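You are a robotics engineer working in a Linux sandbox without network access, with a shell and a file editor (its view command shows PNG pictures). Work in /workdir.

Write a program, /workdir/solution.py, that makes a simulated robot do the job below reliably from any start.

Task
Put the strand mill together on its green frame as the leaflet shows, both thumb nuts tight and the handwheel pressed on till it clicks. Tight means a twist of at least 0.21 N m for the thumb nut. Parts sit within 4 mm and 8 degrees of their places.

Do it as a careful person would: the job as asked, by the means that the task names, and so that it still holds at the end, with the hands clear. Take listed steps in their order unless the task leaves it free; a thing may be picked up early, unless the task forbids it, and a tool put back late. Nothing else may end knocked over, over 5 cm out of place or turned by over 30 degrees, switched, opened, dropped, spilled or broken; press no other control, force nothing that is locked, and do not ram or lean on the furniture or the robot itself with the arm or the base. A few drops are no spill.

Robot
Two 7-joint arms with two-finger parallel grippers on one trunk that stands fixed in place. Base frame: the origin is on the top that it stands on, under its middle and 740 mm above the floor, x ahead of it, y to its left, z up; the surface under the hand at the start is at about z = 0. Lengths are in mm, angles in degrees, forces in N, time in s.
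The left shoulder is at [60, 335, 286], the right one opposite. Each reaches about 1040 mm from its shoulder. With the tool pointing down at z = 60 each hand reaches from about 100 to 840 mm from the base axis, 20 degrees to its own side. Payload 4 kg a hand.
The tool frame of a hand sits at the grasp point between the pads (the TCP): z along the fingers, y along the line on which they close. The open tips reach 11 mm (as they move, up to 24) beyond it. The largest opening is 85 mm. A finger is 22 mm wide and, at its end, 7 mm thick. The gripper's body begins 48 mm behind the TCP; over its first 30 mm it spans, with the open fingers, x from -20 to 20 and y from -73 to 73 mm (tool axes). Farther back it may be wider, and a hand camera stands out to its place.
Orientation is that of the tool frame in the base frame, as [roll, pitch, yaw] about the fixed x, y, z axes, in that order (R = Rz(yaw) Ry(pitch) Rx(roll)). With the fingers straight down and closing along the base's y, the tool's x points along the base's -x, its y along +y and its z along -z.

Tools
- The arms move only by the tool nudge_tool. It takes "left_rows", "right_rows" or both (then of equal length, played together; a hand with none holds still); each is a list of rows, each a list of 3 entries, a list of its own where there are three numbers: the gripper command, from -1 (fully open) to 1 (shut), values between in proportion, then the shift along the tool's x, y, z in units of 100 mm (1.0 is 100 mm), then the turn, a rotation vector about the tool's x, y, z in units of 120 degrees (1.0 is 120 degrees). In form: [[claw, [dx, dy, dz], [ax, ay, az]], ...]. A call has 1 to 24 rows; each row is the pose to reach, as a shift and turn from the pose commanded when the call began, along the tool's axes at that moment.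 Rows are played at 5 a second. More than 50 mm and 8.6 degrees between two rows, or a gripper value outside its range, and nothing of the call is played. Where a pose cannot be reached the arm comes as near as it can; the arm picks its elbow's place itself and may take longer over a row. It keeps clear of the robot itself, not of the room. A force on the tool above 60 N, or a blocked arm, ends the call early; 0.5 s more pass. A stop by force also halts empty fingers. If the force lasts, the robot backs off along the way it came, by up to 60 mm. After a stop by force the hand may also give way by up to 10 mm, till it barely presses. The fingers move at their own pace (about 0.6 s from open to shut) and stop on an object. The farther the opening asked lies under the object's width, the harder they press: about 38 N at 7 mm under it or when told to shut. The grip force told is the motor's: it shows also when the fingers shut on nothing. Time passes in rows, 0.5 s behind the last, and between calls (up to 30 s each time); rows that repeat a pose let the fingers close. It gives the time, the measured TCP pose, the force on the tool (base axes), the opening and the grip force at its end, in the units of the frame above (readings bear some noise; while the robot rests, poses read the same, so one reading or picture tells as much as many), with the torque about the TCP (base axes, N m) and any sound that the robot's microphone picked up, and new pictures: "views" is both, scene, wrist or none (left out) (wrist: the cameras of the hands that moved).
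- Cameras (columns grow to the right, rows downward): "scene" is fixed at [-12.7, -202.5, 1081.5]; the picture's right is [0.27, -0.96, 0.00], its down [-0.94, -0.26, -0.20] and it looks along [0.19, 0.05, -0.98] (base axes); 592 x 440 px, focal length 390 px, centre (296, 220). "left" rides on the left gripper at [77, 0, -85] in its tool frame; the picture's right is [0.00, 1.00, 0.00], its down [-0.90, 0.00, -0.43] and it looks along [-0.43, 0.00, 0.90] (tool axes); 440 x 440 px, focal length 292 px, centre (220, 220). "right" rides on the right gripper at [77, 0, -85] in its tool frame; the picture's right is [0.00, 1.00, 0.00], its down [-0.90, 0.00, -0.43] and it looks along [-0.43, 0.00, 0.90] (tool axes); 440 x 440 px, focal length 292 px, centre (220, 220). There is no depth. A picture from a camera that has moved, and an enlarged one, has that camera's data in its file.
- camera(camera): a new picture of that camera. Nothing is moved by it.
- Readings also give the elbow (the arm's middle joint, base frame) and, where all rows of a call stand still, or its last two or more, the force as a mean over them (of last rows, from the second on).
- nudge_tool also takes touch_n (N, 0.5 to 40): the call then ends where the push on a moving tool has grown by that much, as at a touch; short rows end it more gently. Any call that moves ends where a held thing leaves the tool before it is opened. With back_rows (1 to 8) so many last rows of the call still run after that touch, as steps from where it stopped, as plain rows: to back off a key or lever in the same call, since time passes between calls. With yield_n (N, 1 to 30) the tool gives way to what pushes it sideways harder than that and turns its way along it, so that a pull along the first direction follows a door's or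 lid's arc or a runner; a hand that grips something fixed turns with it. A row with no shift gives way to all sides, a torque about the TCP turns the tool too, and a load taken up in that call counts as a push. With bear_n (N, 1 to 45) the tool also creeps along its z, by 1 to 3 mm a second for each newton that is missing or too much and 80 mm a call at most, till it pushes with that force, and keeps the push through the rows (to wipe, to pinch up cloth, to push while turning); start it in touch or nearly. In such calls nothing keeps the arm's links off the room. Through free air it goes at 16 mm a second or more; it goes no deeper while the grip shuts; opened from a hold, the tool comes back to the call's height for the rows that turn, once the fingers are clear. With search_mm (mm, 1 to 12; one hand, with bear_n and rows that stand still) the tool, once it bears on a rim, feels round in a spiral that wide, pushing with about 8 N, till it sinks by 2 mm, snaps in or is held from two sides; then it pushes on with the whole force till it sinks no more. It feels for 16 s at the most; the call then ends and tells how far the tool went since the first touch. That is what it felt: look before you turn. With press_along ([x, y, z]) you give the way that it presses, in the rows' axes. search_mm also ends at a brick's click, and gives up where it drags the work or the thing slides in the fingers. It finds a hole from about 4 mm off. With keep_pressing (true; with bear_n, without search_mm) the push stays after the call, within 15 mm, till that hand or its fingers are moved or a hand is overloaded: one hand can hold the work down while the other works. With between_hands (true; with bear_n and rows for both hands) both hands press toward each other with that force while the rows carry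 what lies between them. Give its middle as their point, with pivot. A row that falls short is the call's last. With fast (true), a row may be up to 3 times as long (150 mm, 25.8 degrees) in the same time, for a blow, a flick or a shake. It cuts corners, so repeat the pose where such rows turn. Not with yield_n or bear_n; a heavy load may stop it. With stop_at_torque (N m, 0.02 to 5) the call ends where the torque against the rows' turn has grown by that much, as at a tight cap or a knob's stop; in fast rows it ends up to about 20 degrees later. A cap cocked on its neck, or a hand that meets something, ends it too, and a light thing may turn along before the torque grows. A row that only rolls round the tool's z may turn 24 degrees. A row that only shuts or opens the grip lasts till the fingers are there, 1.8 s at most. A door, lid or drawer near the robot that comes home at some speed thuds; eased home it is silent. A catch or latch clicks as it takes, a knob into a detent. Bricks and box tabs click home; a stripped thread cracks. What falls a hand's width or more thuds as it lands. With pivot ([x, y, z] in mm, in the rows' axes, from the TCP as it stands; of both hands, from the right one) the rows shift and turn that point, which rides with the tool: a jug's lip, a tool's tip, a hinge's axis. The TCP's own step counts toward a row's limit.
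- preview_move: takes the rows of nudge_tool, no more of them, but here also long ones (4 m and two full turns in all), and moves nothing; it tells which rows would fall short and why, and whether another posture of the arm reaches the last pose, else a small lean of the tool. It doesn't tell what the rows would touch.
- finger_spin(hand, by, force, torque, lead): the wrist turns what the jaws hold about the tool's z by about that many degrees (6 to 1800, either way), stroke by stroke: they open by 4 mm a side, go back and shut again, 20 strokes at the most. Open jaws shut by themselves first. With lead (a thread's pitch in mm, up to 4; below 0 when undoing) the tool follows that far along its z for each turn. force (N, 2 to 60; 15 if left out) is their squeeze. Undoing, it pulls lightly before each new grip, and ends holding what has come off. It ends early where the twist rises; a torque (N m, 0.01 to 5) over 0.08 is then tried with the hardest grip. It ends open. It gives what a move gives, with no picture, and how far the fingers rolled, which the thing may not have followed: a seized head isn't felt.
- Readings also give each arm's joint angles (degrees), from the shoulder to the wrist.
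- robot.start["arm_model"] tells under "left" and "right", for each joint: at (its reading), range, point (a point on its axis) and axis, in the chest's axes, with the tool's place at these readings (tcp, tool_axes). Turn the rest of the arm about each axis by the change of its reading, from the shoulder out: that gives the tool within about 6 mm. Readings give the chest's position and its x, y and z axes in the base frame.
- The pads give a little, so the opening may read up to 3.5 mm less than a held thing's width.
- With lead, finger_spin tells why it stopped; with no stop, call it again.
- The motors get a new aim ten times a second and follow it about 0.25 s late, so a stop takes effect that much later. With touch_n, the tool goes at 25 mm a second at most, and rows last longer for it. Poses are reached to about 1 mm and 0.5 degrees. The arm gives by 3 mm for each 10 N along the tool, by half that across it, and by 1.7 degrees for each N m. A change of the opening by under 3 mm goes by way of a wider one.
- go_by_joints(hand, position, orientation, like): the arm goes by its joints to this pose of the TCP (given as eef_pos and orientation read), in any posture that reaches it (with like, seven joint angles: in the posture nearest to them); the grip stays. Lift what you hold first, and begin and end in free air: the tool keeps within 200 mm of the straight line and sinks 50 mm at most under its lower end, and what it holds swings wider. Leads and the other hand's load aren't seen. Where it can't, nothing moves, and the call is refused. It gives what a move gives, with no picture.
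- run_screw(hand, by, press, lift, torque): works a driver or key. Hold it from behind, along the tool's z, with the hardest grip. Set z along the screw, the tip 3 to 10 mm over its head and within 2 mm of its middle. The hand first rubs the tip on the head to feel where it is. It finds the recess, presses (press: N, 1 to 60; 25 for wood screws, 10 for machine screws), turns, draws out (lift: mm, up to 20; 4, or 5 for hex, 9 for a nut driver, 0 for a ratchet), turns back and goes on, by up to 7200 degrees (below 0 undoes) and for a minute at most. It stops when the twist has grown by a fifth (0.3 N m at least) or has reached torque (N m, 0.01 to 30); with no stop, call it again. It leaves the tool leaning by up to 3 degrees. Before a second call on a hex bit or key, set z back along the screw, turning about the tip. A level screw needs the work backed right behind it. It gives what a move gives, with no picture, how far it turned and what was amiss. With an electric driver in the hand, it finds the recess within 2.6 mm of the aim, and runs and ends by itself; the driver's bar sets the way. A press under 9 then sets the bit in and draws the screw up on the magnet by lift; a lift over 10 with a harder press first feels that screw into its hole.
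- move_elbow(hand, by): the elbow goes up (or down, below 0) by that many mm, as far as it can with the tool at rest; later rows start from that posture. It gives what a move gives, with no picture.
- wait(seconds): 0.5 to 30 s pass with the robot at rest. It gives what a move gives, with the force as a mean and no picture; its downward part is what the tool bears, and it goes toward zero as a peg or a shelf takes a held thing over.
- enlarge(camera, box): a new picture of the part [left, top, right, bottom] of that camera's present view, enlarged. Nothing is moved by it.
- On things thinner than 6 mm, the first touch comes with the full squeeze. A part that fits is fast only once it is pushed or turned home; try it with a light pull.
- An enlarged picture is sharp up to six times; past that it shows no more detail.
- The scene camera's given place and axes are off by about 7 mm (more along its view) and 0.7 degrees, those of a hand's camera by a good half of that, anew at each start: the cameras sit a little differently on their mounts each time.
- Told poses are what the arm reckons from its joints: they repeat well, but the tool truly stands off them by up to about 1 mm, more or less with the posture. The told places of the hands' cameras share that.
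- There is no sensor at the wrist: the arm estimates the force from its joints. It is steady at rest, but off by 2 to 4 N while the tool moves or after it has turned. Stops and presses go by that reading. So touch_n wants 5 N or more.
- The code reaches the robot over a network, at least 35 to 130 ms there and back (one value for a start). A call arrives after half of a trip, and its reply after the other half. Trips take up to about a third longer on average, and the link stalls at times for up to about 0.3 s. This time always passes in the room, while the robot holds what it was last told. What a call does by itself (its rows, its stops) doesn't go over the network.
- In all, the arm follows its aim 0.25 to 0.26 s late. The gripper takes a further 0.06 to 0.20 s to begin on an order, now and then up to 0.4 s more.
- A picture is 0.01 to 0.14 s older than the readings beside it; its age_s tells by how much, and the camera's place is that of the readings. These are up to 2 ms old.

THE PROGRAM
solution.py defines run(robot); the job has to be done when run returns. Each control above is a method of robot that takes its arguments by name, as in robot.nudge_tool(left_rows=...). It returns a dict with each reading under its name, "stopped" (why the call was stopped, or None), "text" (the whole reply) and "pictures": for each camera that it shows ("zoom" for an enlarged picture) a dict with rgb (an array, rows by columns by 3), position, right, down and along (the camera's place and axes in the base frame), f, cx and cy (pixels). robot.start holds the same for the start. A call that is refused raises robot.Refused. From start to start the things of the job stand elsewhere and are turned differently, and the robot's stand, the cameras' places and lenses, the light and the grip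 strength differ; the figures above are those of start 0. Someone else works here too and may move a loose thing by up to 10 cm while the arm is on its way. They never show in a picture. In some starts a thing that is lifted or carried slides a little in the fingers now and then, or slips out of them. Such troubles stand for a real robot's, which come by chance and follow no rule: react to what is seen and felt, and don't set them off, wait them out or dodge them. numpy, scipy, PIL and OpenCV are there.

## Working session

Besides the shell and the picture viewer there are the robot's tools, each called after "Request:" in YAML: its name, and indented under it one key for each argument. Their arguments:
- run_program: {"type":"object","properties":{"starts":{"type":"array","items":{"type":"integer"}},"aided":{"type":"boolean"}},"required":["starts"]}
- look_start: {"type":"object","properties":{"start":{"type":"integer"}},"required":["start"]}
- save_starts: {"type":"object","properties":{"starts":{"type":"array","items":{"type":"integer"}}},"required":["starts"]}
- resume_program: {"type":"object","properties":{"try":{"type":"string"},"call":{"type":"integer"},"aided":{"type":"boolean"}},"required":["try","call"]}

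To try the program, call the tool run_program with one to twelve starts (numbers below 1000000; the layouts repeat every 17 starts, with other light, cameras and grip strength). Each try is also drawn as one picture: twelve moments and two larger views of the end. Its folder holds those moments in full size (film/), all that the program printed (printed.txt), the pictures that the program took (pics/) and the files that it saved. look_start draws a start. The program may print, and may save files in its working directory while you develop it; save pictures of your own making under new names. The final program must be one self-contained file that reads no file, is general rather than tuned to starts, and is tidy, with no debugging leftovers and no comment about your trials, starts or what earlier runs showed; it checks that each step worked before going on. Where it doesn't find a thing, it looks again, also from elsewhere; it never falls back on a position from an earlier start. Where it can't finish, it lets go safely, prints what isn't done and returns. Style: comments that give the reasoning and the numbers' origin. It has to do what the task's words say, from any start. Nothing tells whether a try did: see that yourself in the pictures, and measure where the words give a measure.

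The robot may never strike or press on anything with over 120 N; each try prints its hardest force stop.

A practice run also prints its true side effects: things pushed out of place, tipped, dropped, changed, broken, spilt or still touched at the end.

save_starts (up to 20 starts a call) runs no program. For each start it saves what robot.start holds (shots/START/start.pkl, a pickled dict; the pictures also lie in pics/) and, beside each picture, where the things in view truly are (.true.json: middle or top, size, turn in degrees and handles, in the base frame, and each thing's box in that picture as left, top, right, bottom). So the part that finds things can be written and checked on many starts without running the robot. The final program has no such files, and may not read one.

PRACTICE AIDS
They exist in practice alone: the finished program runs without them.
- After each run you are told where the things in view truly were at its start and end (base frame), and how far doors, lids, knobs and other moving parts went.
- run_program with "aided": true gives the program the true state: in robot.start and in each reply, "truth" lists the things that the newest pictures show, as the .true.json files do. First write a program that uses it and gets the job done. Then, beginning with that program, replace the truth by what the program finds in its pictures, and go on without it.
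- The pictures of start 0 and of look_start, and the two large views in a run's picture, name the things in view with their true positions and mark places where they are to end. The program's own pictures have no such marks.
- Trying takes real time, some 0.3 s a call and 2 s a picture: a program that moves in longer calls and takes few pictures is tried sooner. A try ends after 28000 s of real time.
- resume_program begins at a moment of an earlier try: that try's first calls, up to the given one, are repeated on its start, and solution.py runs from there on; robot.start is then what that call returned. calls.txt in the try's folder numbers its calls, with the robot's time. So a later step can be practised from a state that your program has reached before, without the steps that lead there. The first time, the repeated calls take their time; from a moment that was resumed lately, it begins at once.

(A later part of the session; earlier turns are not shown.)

View /workdir/tmp/m.png

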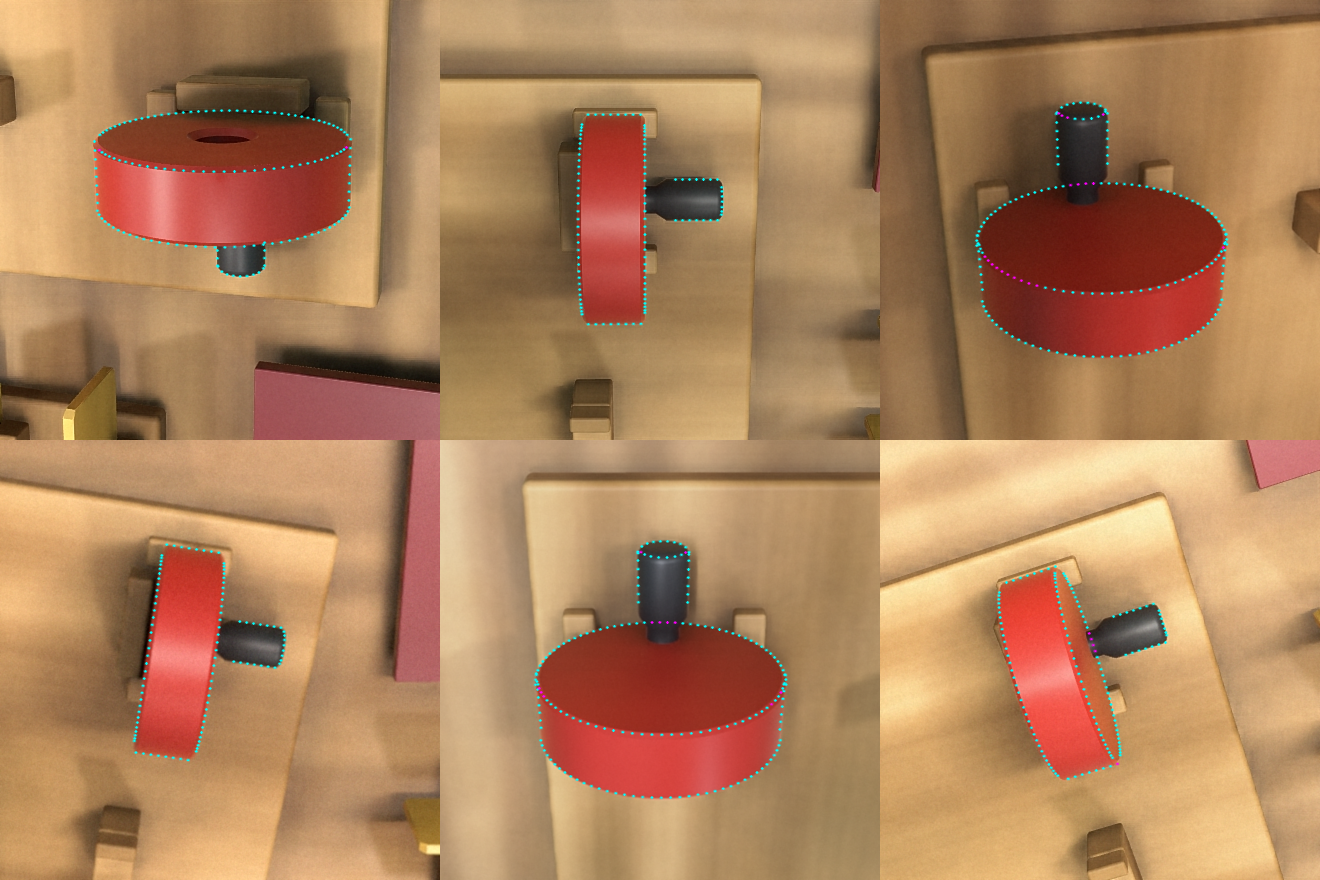

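```bash
cd /workdir && ls && wc -l src/*.py && cat build.py && cat src/10_geometry.py src/11_trace.py
```

```text
build.py
dev
dump.py
ed.py
mkexp.py
mont.py
pics
runs
shots
show.py
solution.py
src
src_024
start0
tmp
tr.sh
   229 src/10_geometry.py
    29 src/11_trace.py
   230 src/20_things.py
   360 src/30_vision.py
   278 src/40_arm.py
   413 src/50_bench.py
   184 src/60_grips.py
   332 src/70_job.py
    10 src/80_run.py
  2065 total
import sys,glob,base64,zlib
# build.py [main] [run call]
main=sys.argv[1] if len(sys.argv)>1 else 'main'
s=''.join(open(f).read() for f in sorted(glob.glob('/workdir/src/*.py')))
r=None
if len(sys.argv)>3:
    r=(int(sys.argv[3]),base64.b64encode(zlib.compress(open('/workdir/runs/%s/state_%s.pkl'%(sys.argv[2],sys.argv[3]),'rb').read())).decode())
open('/workdir/solution.py','w').write(s+'RESUME = %r\n'%(r,)+open('/workdir/dev/%s.py'%main).read())
import collections
import contextlib
import functools
import heapq
import itertools

import cv2
import numpy as np
from scipy.spatial.transform import Rotation

# ---------------------------------------------------------------------------
# Geometry. Lengths are in mm, angles in degrees, poses are 4 x 4 matrices.
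# ---------------------------------------------------------------------------

X, Y, Z = np.eye(3)


def unit(v):
    return v / np.maximum(np.linalg.norm(v, axis=-1, keepdims=True), 1e-9)


def spin(axis, angle):
    """Rotation matrices about a unit axis, for one angle or an array of them."""
    a = np.radians(np.asarray(angle, float))[..., None, None]
    k = np.array([[0, -axis[2], axis[1]], [axis[2], 0, -axis[0]], [-axis[1], axis[0], 0]])
    return np.eye(3) + np.sin(a) * k + (1 - np.cos(a)) * (k @ k)


def pose_of(position=(0, 0, 0), axes=np.eye(3)):
    pose = np.eye(4)
    pose[:3, :3], pose[:3, 3] = axes, position
    return pose


def shift(x=0.0, y=0.0, z=0.0):
    return pose_of((x, y, z))


def turn(axis, angle):
    return pose_of(axes=spin(axis, angle))


def inverse(pose):
    return pose_of(-pose[:3, :3].T @ pose[:3, 3], pose[:3, :3].T)


def apply(pose, points):
    return np.asarray(points) @ pose[:3, :3].T + pose[:3, 3]


def nudged(pose, step):
    """The pose shifted by step[:3] and turned about its own origin by step[3:] (radians)."""
    return pose_of(pose[:3, 3] + step[:3], Rotation.from_rotvec(step[3:]).as_matrix() @ pose[:3, :3])


def rotvec(pose):
    return Rotation.from_matrix(pose[:3, :3]).as_rotvec(degrees=True)


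def between(a, b, share):
    """The pose that share of the straight way from a to b."""
    swing = np.radians(rotvec(b @ inverse(a)))
    return nudged(a, share * np.r_[b[:3, 3] - a[:3, 3], swing])


def gap(a, b):
    """Distance and angle between two poses."""
    return np.linalg.norm(a[:3, 3] - b[:3, 3]), np.linalg.norm(rotvec(inverse(a) @ b))


def angle_between(a, b):
    return np.degrees(np.arccos(np.clip(unit(a) @ unit(b), -1, 1)))


def heading(v):
    return np.degrees(np.arctan2(v[1], v[0]))


class Solid:
    """A box, or a cylinder about its own z, given by its half sizes and its pose."""

    def __init__(self, half, pose, is_round=False):
        self.half, self.pose, self.is_round = np.array(half, float), pose, is_round

    def at(self, pose):
        return Solid(self.half, pose @ self.pose, self.is_round)

    def grown(self, by):
        return Solid(self.half + by, self.pose, self.is_round)

    def hides(self, eye, points, grow):
        """Which points this solid, grown by some mm, covers as seen from the eye."""
        start = (points - self.pose[:3, 3]) @ self.pose[:3, :3]
        way = (eye - points) @ self.pose[:3, :3] + 1e-9
        half = self.half + grow
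        a, b = (-half - start) / way, (half - start) / way
        enter, leave = np.minimum(a, b), np.maximum(a, b)
        if self.is_round:
            square = (way[..., :2] ** 2).sum(-1)
            middle = -(start[..., :2] * way[..., :2]).sum(-1) / square
            spread = middle ** 2 - ((start[..., :2] ** 2).sum(-1) - half[0] ** 2) / square
            spread = np.sign(spread) * np.sqrt(np.abs(spread))
            enter[..., :2], leave[..., :2] = (middle - spread)[..., None], (middle + spread)[..., None]
        return np.maximum(enter.max(-1), 0) < np.minimum(leave.min(-1), 1)

    def skin(self, spacing):
        """Points spread over the surface."""
        ticks = [np.linspace(-1, 1, int(np.ceil(2 * h / spacing)) + 1) for h in self.half]
        grid = np.stack(np.meshgrid(*ticks), -1).reshape(-1, 3)
        grid = grid[np.abs(grid).max(1) > 0.999]
        if self.is_round:
            grid[:, :2] = unit(grid[:, :2]) * np.abs(grid[:, :2]).max(1, keepdims=True)
        return apply(self.pose, grid * self.half)


def cuboid(xs, ys, zs):
    """A box between these limits."""
    low, high = np.array([xs, ys, zs], float).T
    return Solid(np.abs(high - low) / 2, pose_of((low + high) / 2))


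def axes_along(z, x_near):
    """Right-handed axes with this z, and x as near to x_near as it can be."""
    y = unit(np.cross(z, x_near))
    return np.column_stack([np.cross(y, unit(z)), y, unit(z)])


def rod(a, b, radius):
    """A cylinder from a to b."""
    a, b = np.array(a, float), np.array(b, float)
    axes = axes_along(b - a, np.eye(3)[np.abs(b - a).argmin()])
    return Solid((radius, radius, np.linalg.norm(b - a) / 2), pose_of((a + b) / 2, axes), True)


class Obstacles:
    """Many solids, stacked for quick distance queries."""

    def __init__(self, solids):
        self.centre = np.array([s.pose[:3, 3] for s in solids])
        self.axes = np.array([s.pose[:3, :3] for s in solids])
        self.half = np.array([s.half for s in solids])
        self.is_round = np.array([s.is_round for s in solids])

    def distances(self, points, which=slice(None)):
        """Signed distance of each point (columns) from each solid (rows)."""
        local = np.abs(self.axes[which].swapaxes(1, 2) @ (points.T - self.centre[which, :, None]))
        is_round = self.is_round[which]
        local[is_round, 0] = np.linalg.norm(local[is_round, :2], axis=1)
        local[is_round, 1] = 0
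        out = local - self.half[which, :, None]
        return np.linalg.norm(np.maximum(out, 0), axis=1) + np.minimum(out.max(1), 0)

    def room(self, points, enough):
        """The distance of each point from the nearest solid, up to what is enough."""
        middle = points.mean(0, keepdims=True)
        near = self.distances(middle)[:, 0] < np.linalg.norm(points - middle, axis=1).max() + enough
        return self.distances(points, near).min(0, initial=enough)

    def clearance(self, points, enough=30.0):
        return self.room(points, enough).min()


class Shape:
    """What a thing looks like: its solids, and samples along its edges.

    An edge sample has a core point, a tangent, the normals of the two faces that meet there and
    the radius by which the edge is rounded. The side of a cylinder is an edge without faces.
    """

    def __init__(self, spacing):
        self.spacing = spacing
        self.solids = []
        self.samples = np.zeros((0, 13))

    def edge(self, points, tangent, face_a, face_b, radius=0.0):
        columns = [np.broadcast_to(c, points.shape) for c in (tangent, face_a, face_b)]
        core = points - radius * (columns[1] + columns[2])
        self.samples = np.vstack([self.samples, np.column_stack([core, *columns, np.full(len(core), radius)])])

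    def line(self, a, b, face_a, face_b, radius=0.0):
        a, b = np.array(a, float), np.array(b, float)
        count = max(1, round(np.linalg.norm(b - a) / self.spacing))
        self.edge(a + (np.arange(count)[:, None] + 0.5) / count * (b - a), unit(b - a), face_a, face_b, radius)

    def rim(self, centre, face, radius, wall=0, rounding=0.0, keep=None):
        """A circular edge of a flat face; its wall looks outward (1), inward (-1) or is unseen (0)."""
        count = max(10, round(2 * np.pi * radius / self.spacing))
        out = spin(face, (np.arange(count) + 0.5) * 360 / count) @ np.roll(face, 1)
        if keep:
            out = out[keep(centre + radius * out)]
        self.edge(centre + radius * out, np.cross(face, out), face, wall * out if wall else face, rounding)

    def box(self, centre, size, rounding=0.0, foot=True):
        """A box; without its foot edges where it grows out of a face of its own colour."""
        centre, half = np.array(centre, float), np.array(size) / 2
        self.solids.append(Solid(half, pose_of(centre)))
        for along, sign_a, sign_b in itertools.product((X, Y, Z), (-1, 1), (-1, 1)):
            a, b = sign_a * np.roll(along, 1), sign_b * np.roll(along, 2)
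            if foot or (a + b)[2] >= 0:
                self.line(centre + (a + b - along) * half, centre + (a + b + along) * half, a, b, rounding)

    def cylinder(self, a, b, radius, rims=(True, True), rounding=0.0):
        a, b = np.array(a, float), np.array(b, float)
        axis, none = unit(b - a), np.zeros(3)
        self.solids.append(rod(a, b, radius))
        self.line(a, b, none, none, radius)
        self.line(b, a, none, none, radius)
        for wanted, centre, face in zip(rims, (a, b), (-axis, axis)):
            if wanted:
                self.rim(centre, face, radius, 1, rounding)

    def outline(self, eye, stride=1):
        """Edge points, their tangents and which of them show from an eye (or from each of many eyes)."""
        core, tangent, a, b, radius = np.split(self.samples[::stride], [3, 6, 9, 12], axis=1)
        eye = eye[..., None, :]
        sight = unit(eye - core)
        seen_a, seen_b = (sight * a).sum(-1) > 0.03, (sight * b).sum(-1) > 0.03
        side = unit(np.cross(tangent, sight))
        side = np.where((side * (a + b)).sum(-1, keepdims=True) < 0, -side, side)
        points = core + radius * np.where((seen_a & seen_b)[..., None], unit(a + b), side)
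        shown = seen_a | seen_b | ~a.any(1)
        for solid in self.solids:
            shown &= ~solid.hides(eye, points, -0.7)
        return points, tangent, shown

    def at(self, pose):
        return [solid.at(pose) for solid in self.solids]


import pickle, time
TRACE = {"n": 0, "quiet": {"hypothesis"}, "log": [], "file": None}


def _short(v):
    if isinstance(v, np.ndarray) and v.shape == (4, 4):
        return "<%.1f %.1f %.1f | %.1f %.1f %.1f>" % (*v[:3, 3], *Rotation.from_matrix(v[:3, :3]).as_euler("xyz", degrees=True))
    if isinstance(v, (list, tuple, np.ndarray)):
        return "[" + " ".join(_short(x) for x in v) + "]"
    return "%.2f" % v if isinstance(v, (float, np.floating)) else str(v)


def trace(what, *values, view=None, found=None, **more):
    if what in TRACE["quiet"]:
        return
    tag = ""
    if view is not None and TRACE["file"]:
        TRACE["n"] += 1
        tag = " #%d" % TRACE["n"]
        d = dict(view.__dict__)
        del d["smooth"]
        d["rgb"] = cv2.imencode(".png", d["rgb"])[1]
        d["covers"] = [s.__dict__ for s in view.covers]
        more = {k: [s.__dict__ for s in v] if k == "others" else v for k, v in more.items()}
        with open("views.pkl", "ab") as f:
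            pickle.dump(dict(n=TRACE["n"], what=what, view=d, found=found and (getattr(found[0], "name", "frame"), found[1]), values=values, **more), f)
    print("%s %s%s (cpu %.0f)" % (what, " ".join(_short(v) for v in values), tag, time.process_time()), file=TRACE["file"], flush=True)
```

```bash
cd /workdir && cat src/20_things.py
```

```text
# ---------------------------------------------------------------------------
# The mill. Sizes are those of the kit, measured with the hand cameras. Each part
# has the axes that it has in the finished mill: x away from the robot, y along
# the rollers (the handwheel is at -y), z up.
# ---------------------------------------------------------------------------

POST_X, POST_Y = 24.0, 70.0     # the four posts stand at (+-POST_X, +-POST_Y)
POST_TOP = 120.4                # of the two threaded posts; the plain ones are 13 mm shorter
PEDESTAL_TOP = 34.0
BEARING_HEIGHT, SPACER_HEIGHT, PLATE_THICKNESS, NUT_HEIGHT = 15.0, 31.0, 6.0, 15.0
LOWER_AXLE = PEDESTAL_TOP + BEARING_HEIGHT
UPPER_AXLE = LOWER_AXLE + SPACER_HEIGHT
PLATE_SEAT = UPPER_AXLE + BEARING_HEIGHT
THREAD_LENGTH, THREAD_PITCH = 8.0, 1.25     # what a nut has to travel once it has slipped over a post's plain end
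BOARD_TOP = 10.0                # of the frame's base and of both wooden boards
BASE_SIZE = np.array([109.3, 198.8])


def frame_shape():
    """Origin: on the table under the middle."""
    shape = Shape(3.0)
    shape.box((0, 0, 5.4), (*BASE_SIZE, 9.2), 1.5)
    for side in (-1, 1):
        y = side * POST_Y
        shape.box((0, y, 21.85), (69.7, 19.3, 23.7), 1.3, foot=False)
        for x, top, taper, tip in ((-side * POST_X, POST_TOP, 1, 3.0), (side * POST_X, POST_TOP - 13, 6, 1.8)):
            shape.cylinder((x, y, PEDESTAL_TOP), (x, y, top - taper), 3.9, (False, False))
            shape.solids.append(rod((x, y, top - taper), (x, y, top), tip))
            shape.rim(np.array([x, y, top]), Z, tip)
        for x in (-45, 45):
            shape.rim(np.array([x, side * 90, 12.6]), Z, 4.05)      # bolt heads
    return shape


def block_shape(height, grooved):
    """A 66 x 18 block with two holes, and a half-round groove in the faces (+-1 in z) named."""
    shape, groove, top = Shape(1.6), 6.7, height / 2
    shape.solids.append(cuboid((-9, 9), (-9, 9), [face * (top - groove * (face in grooved)) for face in (-1, 1)]))
    for end in (-1, 1):
        shape.solids.append(cuboid((end * groove, end * 33), (-9, 9), (-top, top)))
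        for face in (-1, 1):
            z, inner = face * top, end * groove * (face in grooved)
            shape.line((end * 33, face * 9, -top), (end * 33, face * 9, top), end * X, face * Y)
            shape.line((end * 33, -9, z), (end * 33, 9, z), end * X, face * Z)
            shape.rim(np.array([end * POST_X, 0, z]), face * Z, 4.75)
            for side in (-1, 1):
                shape.line((end * 33, side * 9, z), (inner, side * 9, z), side * Y, face * Z)
            if face in grooved:
                shape.line((inner, -9, z), (inner, 9, z), face * Z, face * Z)
                shape.rim(np.array([0, end * 9, z]), end * Y, groove, -1, keep=lambda p: np.abs(p[:, 2]) < top - 0.5)
    return shape


def roller_shape(stub_end):
    """Eight ribs of 30 mm on a 12 mm axle that ends at y = 82 and -stub_end. Origin: amid the ribs."""
    shape = Shape(3.0)
    shape.cylinder((0, 59, 0), (0, 82, 0), 5.9, (False, True), 0.8)
    shape.cylinder((0, -stub_end, 0), (0, -59, 0), 5.9, (True, False), 0.8)
    shape.solids.append(rod((0, -59, 0), (0, 59, 0), 12))
    limits = [-58.7] + [15 * k + side * 3.5 for k in range(-3, 4) for side in (-1, 1)] + [58.7]
    for a, b in zip(limits[::2], limits[1::2]):
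        shape.cylinder((0, a, 0), (0, b, 0), 15)
    return shape


def plate_shape():
    """Origin: the middle of the underside."""
    shape = Shape(2.5)
    shape.box((0, 0, PLATE_THICKNESS / 2), (66, 164, PLATE_THICKNESS))
    shape.box((0, 0, 17.5), (13.5, 49.5, 23), 2.0)      # the handle
    for x, y in itertools.product((-POST_X, POST_X), (-POST_Y, POST_Y)):
        shape.rim(np.array([x, y, PLATE_THICKNESS]), Z, 4.8)
    return shape


def nut_shape():
    """A 28 mm head on a 16 mm boss. Origin: the middle of the top face."""
    shape = Shape(1.3)
    shape.cylinder((0, 0, -10.3), (0, 0, 0), 13.7, rounding=0.7)
    shape.cylinder((0, 0, -NUT_HEIGHT), (0, 0, -10.3), 7.95, (True, False))
    shape.rim(np.zeros(3), Z, 4.3)
    shape.rim(-NUT_HEIGHT * Z, -Z, 5.3)
    return shape


def wheel_shape():
    """A 56 x 16 disc with its bore towards +y and the crank low on the other side. Origin: its middle."""
    shape = Shape(2.0)
    shape.cylinder((0, -8, 0), (0, 8, 0), 28, rounding=1.0)
    shape.rim(7 * Y, Y, 6.4)
    shape.cylinder((0, -30, -18), (0, -16, -18), 5.9, (True, False), 1.5)
    return shape


class Kind:
    """A sort of part.

    colours: the classes its pixels can fall in. rests: (roll, pitch) in which it can lie.
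    pinches: (point, closing direction, width) where two pads can hold it. bites: how far the
    fingertips may reach past that point, the best first. twins: turns that leave it looking the
    same. axis: the direction about which any turn does. sure: the share of its edges that a picture
    has to confirm; round, shiny surfaces mirror the table and so lose some of their outline.
    """

    def __init__(self, name, count, shape, colours, rests, pinches, bites, twins=(), axis=None, sure=0.83):
        self.name, self.count, self.shape, self.colours = name, count, shape, colours
        self.pinches, self.bites, self.axis, self.sure = pinches, bites, axis, sure
        self.rests = [spin(Y, pitch) @ spin(X, roll) for roll, pitch in rests]
        self.twins = [np.eye(4), *twins]
        self.skin = np.vstack([solid.skin(9.0) for solid in shape.solids])
        self.middle = (self.skin.min(0) + self.skin.max(0)) / 2
        self.radius = np.linalg.norm(self.skin - self.middle, axis=1).max()

    def flat_rests(self):
        """The axes in which it lies still on a level surface."""
        return [rest for rest in self.rests if np.abs(rest[2]).max() > 0.999]

    def odd_rests(self):
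        """All other ways up, about 15 degrees apart: a part that has fallen may lean on anything."""
        rests = list(self.rests)
        for pitch, roll in itertools.product(sorted(range(-90, 91, 15), key=abs), range(0, 360, 15)):
            rest = spin(Y, pitch) @ spin(X, roll)
            if np.ptp(self.skin @ rest[2]) < 90 and all(self.tip_over(rest, other) > 12 for other in rests):
                rests.append(rest)
        return rests[len(self.rests):]

    def tip_over(self, a, b):
        """The angle by which it has to be tipped to get from axes a to axes b; turning about the upright is free."""
        if self.axis is not None:
            return min(abs(angle_between(a[2, :3], self.axis) - angle_between(b[2, :3] @ twin[:3, :3], self.axis))
                       for twin in self.twins)
        return min(angle_between(a[2, :3], b[2, :3] @ twin[:3, :3]) for twin in self.twins)

    def rolled(self, pose, x_near):
        """A round part turned about its axis, so that its x comes as near to this direction as it can."""
        if self.axis is None:
            return pose
        x_near = x_near @ pose[:3, :3]
        return pose @ turn(self.axis, np.degrees(np.arctan2(np.cross(X, x_near) @ self.axis, x_near[0])))

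    def nearest_twin(self, pose, other):
        """Of all poses in which it looks just as in this one, the one most like the other."""
        return min((self.rolled(pose @ twin, other[:3, 0]) for twin in self.twins), key=lambda twin: gap(twin, other)[1])

    def tidied(self, pose):
        """A measured pose made level if it is so within 1.5 mm; a round part gets a level x axis."""
        axes = pose[:3, :3]
        if self.axis is not None:
            axes = self.rolled(pose, np.cross(axes @ self.axis, Z))[:3, :3]
        up = np.round(axes[2])
        if up @ up == 1 and np.radians(angle_between(axes[2], up)) * self.radius < 1.5:
            axes = Rotation.from_rotvec(np.cross(axes @ up, Z)).as_matrix() @ axes
        return pose_of(apply(pose, self.middle) - axes @ self.middle, axes)


def block_pinches():
    return [((x, 0, 0), Y, 18.0) for x in (0, -3, 3, -16, 16)] + [((0, 0, 0), X, 66.0)]


def round_pinches(point, axis, width, angles):
    return [(point, spin(axis, angle) @ X, width) for angle in angles]


LEANS = (0, -12, 12, -24, 24)   # a block may lie with one end up on a board or on the frame
BRASS, GREY = ("brass", "pale"), ("black", "pale")     # brass glares white under a lamp
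FRAME = frame_shape()
BEARING = Kind("brass bearing block", 4, block_shape(BEARING_HEIGHT, (1,)), BRASS,
               [(roll, lean) for roll in (0, 90, 180) for lean in LEANS],
               block_pinches() + [((x, 0, 0), Z, BEARING_HEIGHT) for x in (-16, 16)], (5, 3, 0, -2), [turn(Z, 180)])
SPACER = Kind("black spacer block", 2, block_shape(SPACER_HEIGHT, (-1, 1)), GREY,
              [(roll, lean) for roll in (0, 90) for lean in LEANS] + [(0, 90)],
              block_pinches() + [((0, 0, 0), Z, SPACER_HEIGHT)], (6, 1, -2, -5), [turn(axis, 180) for axis in (Z, X, Y)])
# The pads span two ribs of a roller when they are centred on a groove.
ROLLER_PINCHES = [pinch for y in (0, -15, 15, -30, 30) for pinch in round_pinches((0, y, 0), Y, 30.0, (0, -15, 15, -30, 30))]
SILVER = Kind("silver roller", 1, roller_shape(100), GREY, [(0, 0)], ROLLER_PINCHES, (11, 8, 5), axis=Y, sure=0.62)
WHITE = Kind("white roller", 1, roller_shape(82), ("pale",), [(0, 0)], ROLLER_PINCHES, (11, 8, 5),
             [turn(Z, 180)], axis=Y, sure=0.62)
PLATE = Kind("top plate", 1, plate_shape(), GREY, [(0, 0)],
             [((0, 0, 18), X, 14.0), ((0, 0, 18), Y, 50.0)], (9, 6, 3), [turn(Z, 180)])
NUT = Kind("thumb nut", 2, nut_shape(), BRASS, [(roll, 0) for roll in (0, 22, 44, 67, 90, 155, 180)],
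           round_pinches((0, 0, -5.3), Z, 28.0, range(0, 180, 15)), (7, 4, 2), axis=Z, sure=0.8)
# The wheel is held 4 mm towards its crank, which keeps the 22 mm fingers off the blocks.
WHEEL = Kind("handwheel", 1, wheel_shape(), ("red",), [(0, 0), (-90, 0), (60, 0)],
             round_pinches((0, -4, 0), Y, 56.0, range(-90, 90, 15)), (12, 9, 5, 0, -3), sure=0.72)
KINDS = (BEARING, SPACER, SILVER, WHITE, PLATE, NUT, WHEEL)


class Seat:
    """A part's place in the mill, in the frame's axes.

    lead: the shifts from that place through which the part comes in. lean: how far the tool may
    lean from upright there. turns: other ways round in which the part may sit, with their cost.
    """

    def __init__(self, name, kind, place, lead, lean, turns=()):
        self.name, self.kind, self.place, self.lead, self.lean = name, kind, place, lead, lean
        self.turns = [(cost, twin @ other) for twin in kind.twins for cost, other in [(0, np.eye(4)), *turns]]
        self.part, self.done = None, False

    def ways(self, frame):
        """Each way in, as (cost, the part's poses from where it hovers to where it sits)."""
        return [(cost, [frame @ shift(*step) @ self.place @ turned for step in [*self.lead, (0, 0, 0)]])
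                for cost, turned in self.turns]


def leaflet_steps():
    """The seats in the order of the leaflet's pictures 2 to 9."""

    def stacked(name, kind, place, lean=20, turns=()):
        # It hovers with its underside 12 mm over the tall posts.
        return Seat(name, kind, place, [(0, 0, POST_TOP + 12 - apply(place, kind.skin)[:, 2].min())], lean, turns)

    def pair(name, kind, height, roll=0):
        return [stacked(f"{side} {name}", kind, shift(0, y, height) @ turn(X, roll)) for side, y in sides]

    sides = (("left", POST_Y), ("right", -POST_Y))
    rolls = [(0, turn(Y, roll)) for roll in (-15, 15, -30, 30)]
    return [*pair("lower bearing block", BEARING, PEDESTAL_TOP + BEARING_HEIGHT / 2),
            stacked("silver roller", SILVER, shift(z=LOWER_AXLE), turns=rolls),
            *pair("spacer block", SPACER, LOWER_AXLE + SPACER_HEIGHT / 2),
            stacked("white roller", WHITE, shift(z=UPPER_AXLE), turns=rolls),
            *pair("upper bearing block", BEARING, UPPER_AXLE + BEARING_HEIGHT / 2, roll=180),
            stacked("top plate", PLATE, shift(z=PLATE_SEAT)),
            *[stacked(f"{side} thumb nut", NUT, shift(-np.sign(y) * POST_X, y, PLATE_SEAT + PLATE_THICKNESS + NUT_HEIGHT),
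                      lean=10, turns=[(0, turn(Z, yaw)) for yaw in range(30, 360, 30)]) for side, y in sides],
            Seat("handwheel", WHEEL, shift(0, -95, LOWER_AXLE), [(0, -20, 75), (0, -20, 0)], 50,
                 [(abs(roll) / 2, turn(Y, roll)) for roll in range(-165, 181, 15) if roll])]
```

```bash
cd /workdir && cat src/30_vision.py
```

```text
# ---------------------------------------------------------------------------
# Seeing. Metal takes any colour from its surroundings, so colour only proposes
# places; what a thing is and how it lies is decided by fitting its edges.
# ---------------------------------------------------------------------------

class View:
    """A picture, the pose of its camera (x right, y down, z along) and the solids in front of it."""

    def __init__(self, picture, told, mount, covers):
        self.rgb = np.asarray(picture["rgb"])
        self.f, self.centre = picture["f"], np.array([picture["cx"], picture["cy"]]) - 0.5
        self.told, self.pose = told, told @ mount
        self.covers = list(covers)
        self.smooth = cv2.GaussianBlur(self.rgb.astype(np.float32), (0, 0), 0.9)

    @property
    def eye(self):
        return self.pose[:3, 3]

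    def project(self, points):
        local = (points - self.eye) @ self.pose[:3, :3]
        return self.centre + self.f * local[..., :2] / np.maximum(local[..., 2:], 1)

    def rays(self, pixels):
        flat = (np.asarray(pixels) - self.centre) / self.f
        return np.concatenate([flat, np.ones_like(flat[..., :1])], -1) @ self.pose[:3, :3].T

    def on_plane(self, pixels, height):
        rays = self.rays(pixels)
        return self.eye + rays * (height - self.eye[2]) / np.minimum(rays[..., 2:], -1e-3)

    def shows(self, points, others=()):
        pixels = self.project(points)
        shown = ((pixels > 3) & (pixels < np.array(self.rgb.shape[1::-1]) - 4)).all(-1)
        for solid in [*self.covers, *others]:
            shown &= ~solid.hides(self.eye, points, 0.8)
        return shown


def sample(image, pixels):
    pixels = pixels.astype(np.float32)
    return cv2.remap(image, pixels[..., 0], pixels[..., 1], cv2.INTER_LINEAR, borderMode=cv2.BORDER_REPLICATE)


def match_edges(shape, pose, view, reach, others=()):
    """Look up to reach mm across each visible edge of the model for an edge in the picture.

    Gives the model points, the directions in which they were compared, how many mm the picture's
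    edge lies that way, and how distinct it is (0 where there is none, up to 1).
    """
    points, tangents, shown = shape.outline(apply(inverse(pose), view.eye))
    points, tangents = apply(pose, points[shown]), tangents[shown] @ pose[:3, :3].T
    across = np.cross(tangents, unit(points - view.eye))
    shown = view.shows(points, others) & (np.linalg.norm(across, axis=1) > 0.3)
    points, tangents, across = points[shown], tangents[shown], unit(across[shown])
    if not len(points):
        return points, across, np.zeros(0), np.zeros(0)
    pixels = view.project(points)
    along = unit(view.project(points + tangents) - pixels)
    normal = along[:, ::-1] * [1, -1]
    scale = ((view.project(points + across) - pixels) * normal).sum(1)
    span = max(reach * np.abs(scale).mean(), 1.5)
    steps = np.arange(-np.ceil(span) - 2, np.ceil(span) + 3)
    line = pixels[:, None] + steps[:, None] * normal[:, None]
    profile = sum(sample(view.smooth, line + k * along[:, None]) for k in (-2, 0, 2)) / 3
    slope = np.linalg.norm(profile[:, 2:] - profile[:, :-2], axis=2) / 2
    before, here, after = slope[:, :-2], slope[:, 1:-1], slope[:, 2:]
    # Grain and wood figure stay under 2.5 grey levels a pixel; glints must not outvote plain edges.
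    strength = np.where((here >= before) & (here > after) & (here > 2.5), here / (here + 8), 0)
    best = np.arange(len(points)), (strength * np.exp(-(steps[2:-2] / span) ** 2)).argmax(1)
    bend = np.minimum(before[best] - 2 * here[best] + after[best], -1e-3)
    offset = steps[2:-2][best[1]] + np.clip((before[best] - after[best]) / (2 * bend), -0.5, 0.5)
    return points, across, offset / scale, strength[best]


def edge_weights(offset, strength, reach):
    return strength / (1 + (offset / (0.3 * reach)) ** 2)


def levers(points, across, origin):
    """How far each point moves across its edge for a shift, and for a turn about the origin."""
    return np.hstack([across, np.cross(points - origin, across)])


EDGE_NOISE = 0.5    # mm for one sample; more than the scatter, since neighbours err alike


def stiffness(slack):
    """Weights that hold a pose to within (mm, mm, mm, degrees, degrees, degrees)."""
    return np.diag(1 / np.r_[slack[:3], np.radians(slack[3:])] ** 2)


def fit(shape, pose, views, reach, slack, axes=np.eye(3), others=()):
    """Move a shape till its edges lie on those in the views. The slack counts along the given axes."""
    basis = np.kron(np.eye(2), axes)
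    prior, moved = basis @ stiffness(slack) @ basis.T, np.zeros(6)
    for span in np.r_[reach, np.geomspace(reach, 1.0, 7), 1.0]:
        normal, pull = prior.copy(), -prior @ moved
        for view in views:
            points, across, offset, strength = match_edges(shape, pose, view, span, others)
            rates = levers(points, across, pose[:3, 3])
            weight = edge_weights(offset, strength, span) / (EDGE_NOISE * span) ** 2
            normal += rates.T @ (rates * weight[:, None])
            pull += rates.T @ (weight * offset)
        step = np.linalg.solve(normal, pull)
        pose, moved = nudged(pose, step), moved + step
    return pose


def agreement(shape, pose, view, others=()):
    """How many mm of the shape's visible edges the picture confirms, and how many it does not."""
    points, across, offset, strength = match_edges(shape, pose, view, 1.0, others)
    if not len(points):
        return 0.0, 1.0
    mm_per_pixel = np.linalg.norm(pose[:3, 3] - view.eye) / view.f
    flat = view.project(points) * mm_per_pixel
    # Samples that crowd together in the picture share their say.
    crowd = np.maximum(0, 1 - np.linalg.norm(flat[:, None] - flat, axis=2) / shape.spacing).sum(1)
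    hit = (strength > 0) & (np.abs(offset) < max(0.45, mm_per_pixel))
    return shape.spacing * (hit / crowd).sum(), shape.spacing * (~hit / crowd).sum()


def share_seen(shape, pose, view, others=()):
    confirmed, missing = agreement(shape, pose, view, others)
    return confirmed / (confirmed + missing)


def frame_planes(frame, view, reach):
    """The frame's edge points that a view shows, the planes through the eye on which it has them, and their weights.

    The frame has many parallel edges that a fit may mix up, so it starts from several places within reach.
    """
    starts = [pose_of(view.pose[:3, :2] @ offset) @ frame for offset in itertools.product((-reach, 0, reach), repeat=2)]
    fits = [fit(FRAME, start, [view], reach, (reach,) * 3 + (reach / 15,) * 2 + (reach / 3,)) for start in starts]
    share, own = max(((share_seen(FRAME, pose, view), pose) for pose in fits), key=lambda match: match[0])
    points, across, offset, strength = match_edges(FRAME, own, view, 1.0)
    sight = points - view.eye
    planes = unit(across - offset[:, None] * sight / (sight ** 2).sum(1, keepdims=True))
    weight = edge_weights(offset, strength, 1.0) / EDGE_NOISE ** 2 * (share > 0.6)
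    return apply(inverse(own), points), planes @ view.pose[:3, :3], weight


def fit_mount(frame, views):
    """Where the frame stands as one arm has it, and how that arm's camera truly sits, from views from all sides.

    Each view may also be off by what the arm misjudges of its own pose (0.5 mm, 0.1 degrees).
    """
    slacks = [(30, 30, 0.3, 0.1, 0.1, 10), (4, 4, 5, 0.6, 0.6, 0.6)] + [(0.5,) * 3 + (0.1,) * 3] * len(views)
    prior = np.diag(np.concatenate([np.diag(stiffness(slack)) for slack in slacks]))
    moved = np.zeros((len(slacks), 6))
    for reach in (6, 3, 1.5):
        normal, pull = prior.copy(), -prior @ moved.ravel()
        for k, view in enumerate(views, 2):
            view.pose = view.told @ nudged(np.eye(4), moved[1])
            points, planes, weight = frame_planes(nudged(frame, moved[0]), view, reach)
            camera = nudged(view.pose, moved[k])
            points, across = apply(nudged(frame, moved[0]), points), planes @ camera[:3, :3].T
            rates = np.zeros((len(points), len(slacks), 6))
            rates[:, 0] = levers(points, across, frame[:3, 3])
            rates[:, k] = -levers(points, across, camera[:3, 3])
            rates[:, 1] = rates[:, k] @ np.kron(np.eye(2), camera[:3, :3])
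            rates = rates.reshape(len(points), moved.size)
            normal += rates.T @ (rates * weight[:, None])
            pull += rates.T @ (weight * ((camera[:3, 3] - points) * across).sum(1))
        moved += np.linalg.solve(normal, pull).reshape(-1, 6)
    return nudged(frame, moved[0]), nudged(np.eye(4), moved[1])


def colour_classes(view):
    """Masks of the picture's pixels by colour, judged against the table's own wood in this light."""
    logs = np.log(view.smooth + 6)
    tint = np.diff(logs, axis=2)        # log(green / red), log(blue / green)
    woody = (np.abs(tint - [-0.32, -0.5]) < [0.22, 0.3]).all(2) & (view.smooth[..., 0] > 50)
    wood, light = (np.median(tint[woody], 0), np.median(logs[woody, 1])) if woody.any() else (np.array([-0.25, -0.37]), 4.8)
    depth = tint @ wood / (wood @ wood)             # 1 for wood, 0 for grey
    hue = tint @ unit(wood[::-1] * [-1, 1])         # 0 for wood, more for yellow and green, less for red
    green = (tint[..., 0] > 0.1) & (tint[..., 1] < -0.07)
    red = (hue < -0.2) & (tint[..., 1] > -0.35)
    grey = (depth < 0.45) & ~green & ~red
    brass = ((hue > 0.12) & (depth > 0.7) | (depth > 1.75)) & ~green & ~red
    dark = logs[..., 1] < light - 0.35
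    return {"green": green, "red": red, "brass": brass, "black": grey & dark, "pale": grey & ~dark,
            "wood": ~(green | red | brass | grey)}


def silhouette(view, solids, grow=0.0):
    """Mask of the pixels that these solids take up."""
    mask = np.zeros(view.rgb.shape[:2], np.uint8)
    for solid in solids:
        points = solid.grown(grow).skin(np.clip(solid.half.min() / 2, 6, 40) + grow / 2)
        points = points[apply(inverse(view.pose), points)[:, 2] > 10]
        if len(points) > 2:
            cv2.fillConvexPoly(mask, cv2.convexHull(view.project(points).round().astype(np.int32)), 1)
    return mask > 0


def rough_poses(kind, rests, view, own_colour, point, floor, spread):
    """The best matches of a kind that lies in one of the rests on a floor of that height, within spread mm of a point."""
    cell = np.clip(kind.radius / 32, 0.8, 1.4)      # mm; fine enough for a roller's ribs
    zoom = np.linalg.norm(point - view.eye) / view.f / cell
    small, own_colour = (cv2.resize(image.astype(np.float32), None, fx=zoom, fy=zoom, interpolation=cv2.INTER_AREA)
                         for image in (view.smooth, own_colour))
    gx, gy = (cv2.Sobel(small, -1, *order, scale=1 / 8) for order in ((1, 0), (0, 1)))
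    xx, xy, yy = (gx * gx).sum(2), (gx * gy).sum(2), (gy * gy).sum(2)
    slope, direction = np.sqrt(xx + yy), np.arctan2(2 * xy, xx - yy) / 2
    reach, bins = int(spread / cell), 12
    # One layer for each direction of edge and one for colour. A plain surface, or another colour, counts against.
    layers = [cv2.GaussianBlur(slope / (slope + 10) * np.cos(direction - k * np.pi / bins) ** 6, (0, 0), 0.7)
              for k in range(bins)] + [0.25 * own_colour]
    layers = np.pad(np.array(layers, np.float32), ((0, 0), (reach, reach), (reach, reach))) - 0.15
    windows = np.lib.stride_tricks.sliding_window_view(layers, (2 * reach + 1,) * 2, (1, 2))
    stride = max(1, round(2.2 * cell / kind.shape.spacing))
    body = kind.skin[::1 + len(kind.skin) // 40] - kind.middle

    def tally(layer, pixels, weights):
        u, v = np.clip(np.round((pixels + 0.5) * zoom - 0.5).astype(int), 0, np.array(small.shape[1::-1]) - 1).T
        return np.tensordot(weights.astype(np.float32), windows[layer, v, u], 1)

    found = []
    for rest in rests:
        height = floor - ((kind.skin - kind.middle) @ rest[2]).min()
        centre = view.on_plane(view.project(point), height)
        upright_round = kind.axis is not None and abs(rest[2] @ kind.axis) > 0.99
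        # One step in yaw moves the part's ends by three cells.
        axes = spin(Z, np.arange(0, 1 if upright_round else 360, np.degrees(3 * cell / kind.radius))) @ rest
        points, tangents, shown = kind.shape.outline((view.eye - centre) @ axes + kind.middle, stride)
        best = []
        for turned, own, seen in zip(axes, points, shown):
            own = (own[seen] - kind.middle) @ turned.T + centre
            pixels = view.project(own)
            way = view.project(own + tangents[seen] @ turned.T) - pixels
            lengths = np.linalg.norm(way, axis=1)
            score = (tally(np.round(np.arctan2(way[:, 0], -way[:, 1]) / np.pi * bins).astype(int) % bins, pixels, lengths)
                     + tally(bins, view.project(body @ turned.T + centre), np.full(len(body), lengths.sum() / len(body))))
            offset = (np.array(np.unravel_index(score.argmax(), score.shape))[::-1] - reach) / zoom
            place = view.on_plane(view.project(centre) + offset, height)
            best.append((score.max(), pose_of(place - turned @ kind.middle, turned)))
        best.sort(key=lambda match: -match[0])
        # The runner-up that points another way is kept too: ends and sides are easily mixed up.
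        found += best[:1] + [match for match in best if gap(match[1], best[0][1])[1] > 60][:1]
    return [pose for _, pose in sorted(found, key=lambda match: -match[0])[:10]]


LOOSE = (10, 10, 6, 8, 8, 8)    # slack for a part of which only a rough pose is known


def identify(view, point, floor, kinds, spread, others, misses):
    """The kind and pose of the part near a point, or None if none of these kinds lies there.

    misses: how often it has been looked for in vain. It may then lie oddly or in shade, so more is tried and less is asked.
    """
    classes = colour_classes(view)
    foreign = ~(classes["wood"] | classes["green"])
    colours = {kind: np.any([classes[name] for name in kind.colours], 0) for kind in kinds}
    hidden, leeway = silhouette(view, view.covers), 0.03 * min(misses, 5)

    def judged(kind, pose):
        """(score, whether it is good enough, kind, pose)"""
        confirmed, missing = agreement(kind.shape, pose, view, others)
        inside = silhouette(view, kind.shape.at(pose)) & ~hidden
        around = silhouette(view, kind.shape.at(pose), 4) & ~inside & ~hidden
        filled, spilt = colours[kind][inside].sum() / max(inside.sum(), 1), foreign[around].sum() / max(around.sum(), 1)
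        score = (confirmed - missing) * filled * (1 - spilt / 2)
        trace("hypothesis", kind.name, pose, confirmed, missing, filled, spilt, score)
        sure = kind.sure - leeway
        return score, confirmed > max(sure * (confirmed + missing), 4 * kind.radius) and filled > 0.4, kind, pose

    matches = [judged(kind, fit(kind.shape, pose, [view], 2.5, LOOSE, others=others))
               for kind in kinds for rests in ([kind.rests, kind.odd_rests] if misses else [kind.rests])
               for pose in rough_poses(kind, rests, view, colours[kind], point, floor, spread)]
    _, _, kind, pose = max(matches, key=lambda match: match[0])
    # Turned end for end or upside down on the spot, it differs only in what tells the two ways apart.
    flips = [pose] + [pose @ turn(axis, 180) for axis in (X, Z)]
    _, good, kind, pose = max((judged(kind, flip) for flip in flips), key=lambda match: match[0])
    # What a finger or the picture's border cuts off could be just that.
    return (kind, pose) if good and view.shows(apply(pose, kind.skin)).mean() > 0.97 - 2 * leeway else None


def triangulate(kind, poses, views):
    """One pose from those found in several views; each is trusted across its line of sight, but little along it."""
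    first, normal, pull = poses[0] @ pose_of(kind.middle), np.zeros((6, 6)), np.zeros(6)
    for pose, view in zip(poses, views):
        pose = kind.nearest_twin(pose, poses[0]) @ pose_of(kind.middle)
        basis = np.kron(np.eye(2), axes_along(pose[:3, 3] - view.eye, X))
        weight = basis @ stiffness((0.7, 0.7, 2.0, 1.5, 1.5, 0.4)) @ basis.T
        normal += weight
        pull += weight @ np.r_[pose[:3, 3] - first[:3, 3], np.radians(rotvec(pose @ inverse(first)))]
    return nudged(first, np.linalg.solve(normal, pull)) @ pose_of(-kind.middle)


class Map:
    """The table top from above, in cells of 3 mm, pieced together from views (rows: x, columns: y)."""

    CELL = 3.0
    GRID = np.stack(np.meshgrid(np.arange(-120, 720, CELL), np.arange(-900, 960, CELL), [0.0], indexing="ij"), -1)[:, :, 0]

    def __init__(self, views, height):
        pixels = [view.project(self.GRID + height * Z) for view in views]
        seen = [cv2.remap((~silhouette(view, view.covers, 4)).astype(np.float32), p.astype(np.float32), None,
                          cv2.INTER_NEAREST) for view, p in zip(views, pixels)]
        count = np.maximum(sum(seen), 1)
        classes = [colour_classes(view) for view in views]
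        self.share = {name: sum(s * sample(own[name].astype(np.float32), p) for own, p, s in zip(classes, pixels, seen)) / count
                      for name in classes[0]}
        # Sharp steps, per direction in steps of 10 degrees; the wood's figure is soft and drops out.
        self.steps = np.zeros((18, *count.shape), np.float32)
        for view, p, s in zip(views, pixels, seen):
            logs = np.log(sample(view.smooth, p) + 6)
            gx, gy = np.gradient(logs - cv2.GaussianBlur(logs, (0, 0), 1.5), axis=(0, 1))
            for k, way in enumerate(spin(Z, np.arange(0, 180, 10)) @ X):
                step = np.linalg.norm(gx * way[0] + gy * way[1], axis=2) - np.linalg.norm(gy * way[0] - gx * way[1], axis=2)
                self.steps[k] += cv2.erode(s, np.ones((5, 5))) * step / (np.abs(step) + 0.04) / count

    def best_place(self, terms, yaws, near=None, within=np.inf):
        """The level pose with the best score. terms(yaw) gives (layer, weight, x limits, y limits) of patches."""
        allowed = True if near is None else np.linalg.norm((self.GRID - near)[..., :2], axis=2) < within
        best, best_score = None, -np.inf
        for yaw in yaws:
            score = 0
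            for layer, weight, xs, ys in terms(yaw):
                corners = np.array([(xs[i], ys[j]) for i, j in ((0, 0), (0, 1), (1, 1), (1, 0))]) @ spin(Z, yaw)[:2, :2].T
                half = int(np.abs(corners).max() / self.CELL) + 2
                patch = np.zeros((2 * half + 1,) * 2, np.float32)
                cv2.fillConvexPoly(patch, (corners[:, ::-1] / self.CELL + half).round().astype(np.int32), 1)
                score = score + cv2.filter2D(layer, -1, weight * patch / patch.sum(), borderType=cv2.BORDER_CONSTANT)
            score = np.where(allowed, score, -np.inf)
            if score.max() > best_score:
                best, best_score = pose_of(self.GRID.reshape(-1, 3)[score.argmax()], spin(Z, yaw)), score.max()
        return best, best_score

    def find_frame(self):
        """The green rectangle with wood before and behind it; its front is the side towards the robot."""
        (x, y), green = BASE_SIZE / 2, self.share["green"]
        pose, score = self.best_place(lambda _: [(green, 2, (-x, x), (-y, y)), (green, -2, (-x - 20, x + 20), (-y - 20, y + 20))],
                                      range(-90, 90, 3))
        trace("frame", pose, score)
        return pose if score > 0.4 else None

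    def find_leaflet(self, frame):
        """The middle of the 420 mm line where the white card meets the wood, behind the frame."""
        card = self.share["pale"] + self.share["black"] - self.share["wood"]
        pose, score = self.best_place(lambda _: [(card, 1, (0, 15), (-210, 210)), (card, -0.7, (-15, 0), (-210, 210)),
                                                 (card, -0.15, (-6, 6), (213, 240)), (card, -0.15, (-6, 6), (-240, -213))],
                                      range(-36, 37, 2), frame[:3, 3] + 230 * X, 250)
        trace("leaflet", pose, score)
        return pose if score > 0.8 else None

    def find_board(self, size, near):
        """A wooden board on the wooden table, by the sharp steps along its four sides."""
        x, y = np.array(size) / 2

        def sides(yaw):
            ends, flanks = self.steps[round(yaw / 10) % 18], self.steps[round(yaw / 10 + 9) % 18]
            return [term for s in (-1, 1) for term in ((ends, 1, (s * x, s * x), (-y, y)), (flanks, 1, (-x, x), (s * y, s * y)))]

        pose, score = self.best_place(sides, np.arange(-45, 45, 1.5), near, 170)
        trace("board", pose, score)
        return pose
```

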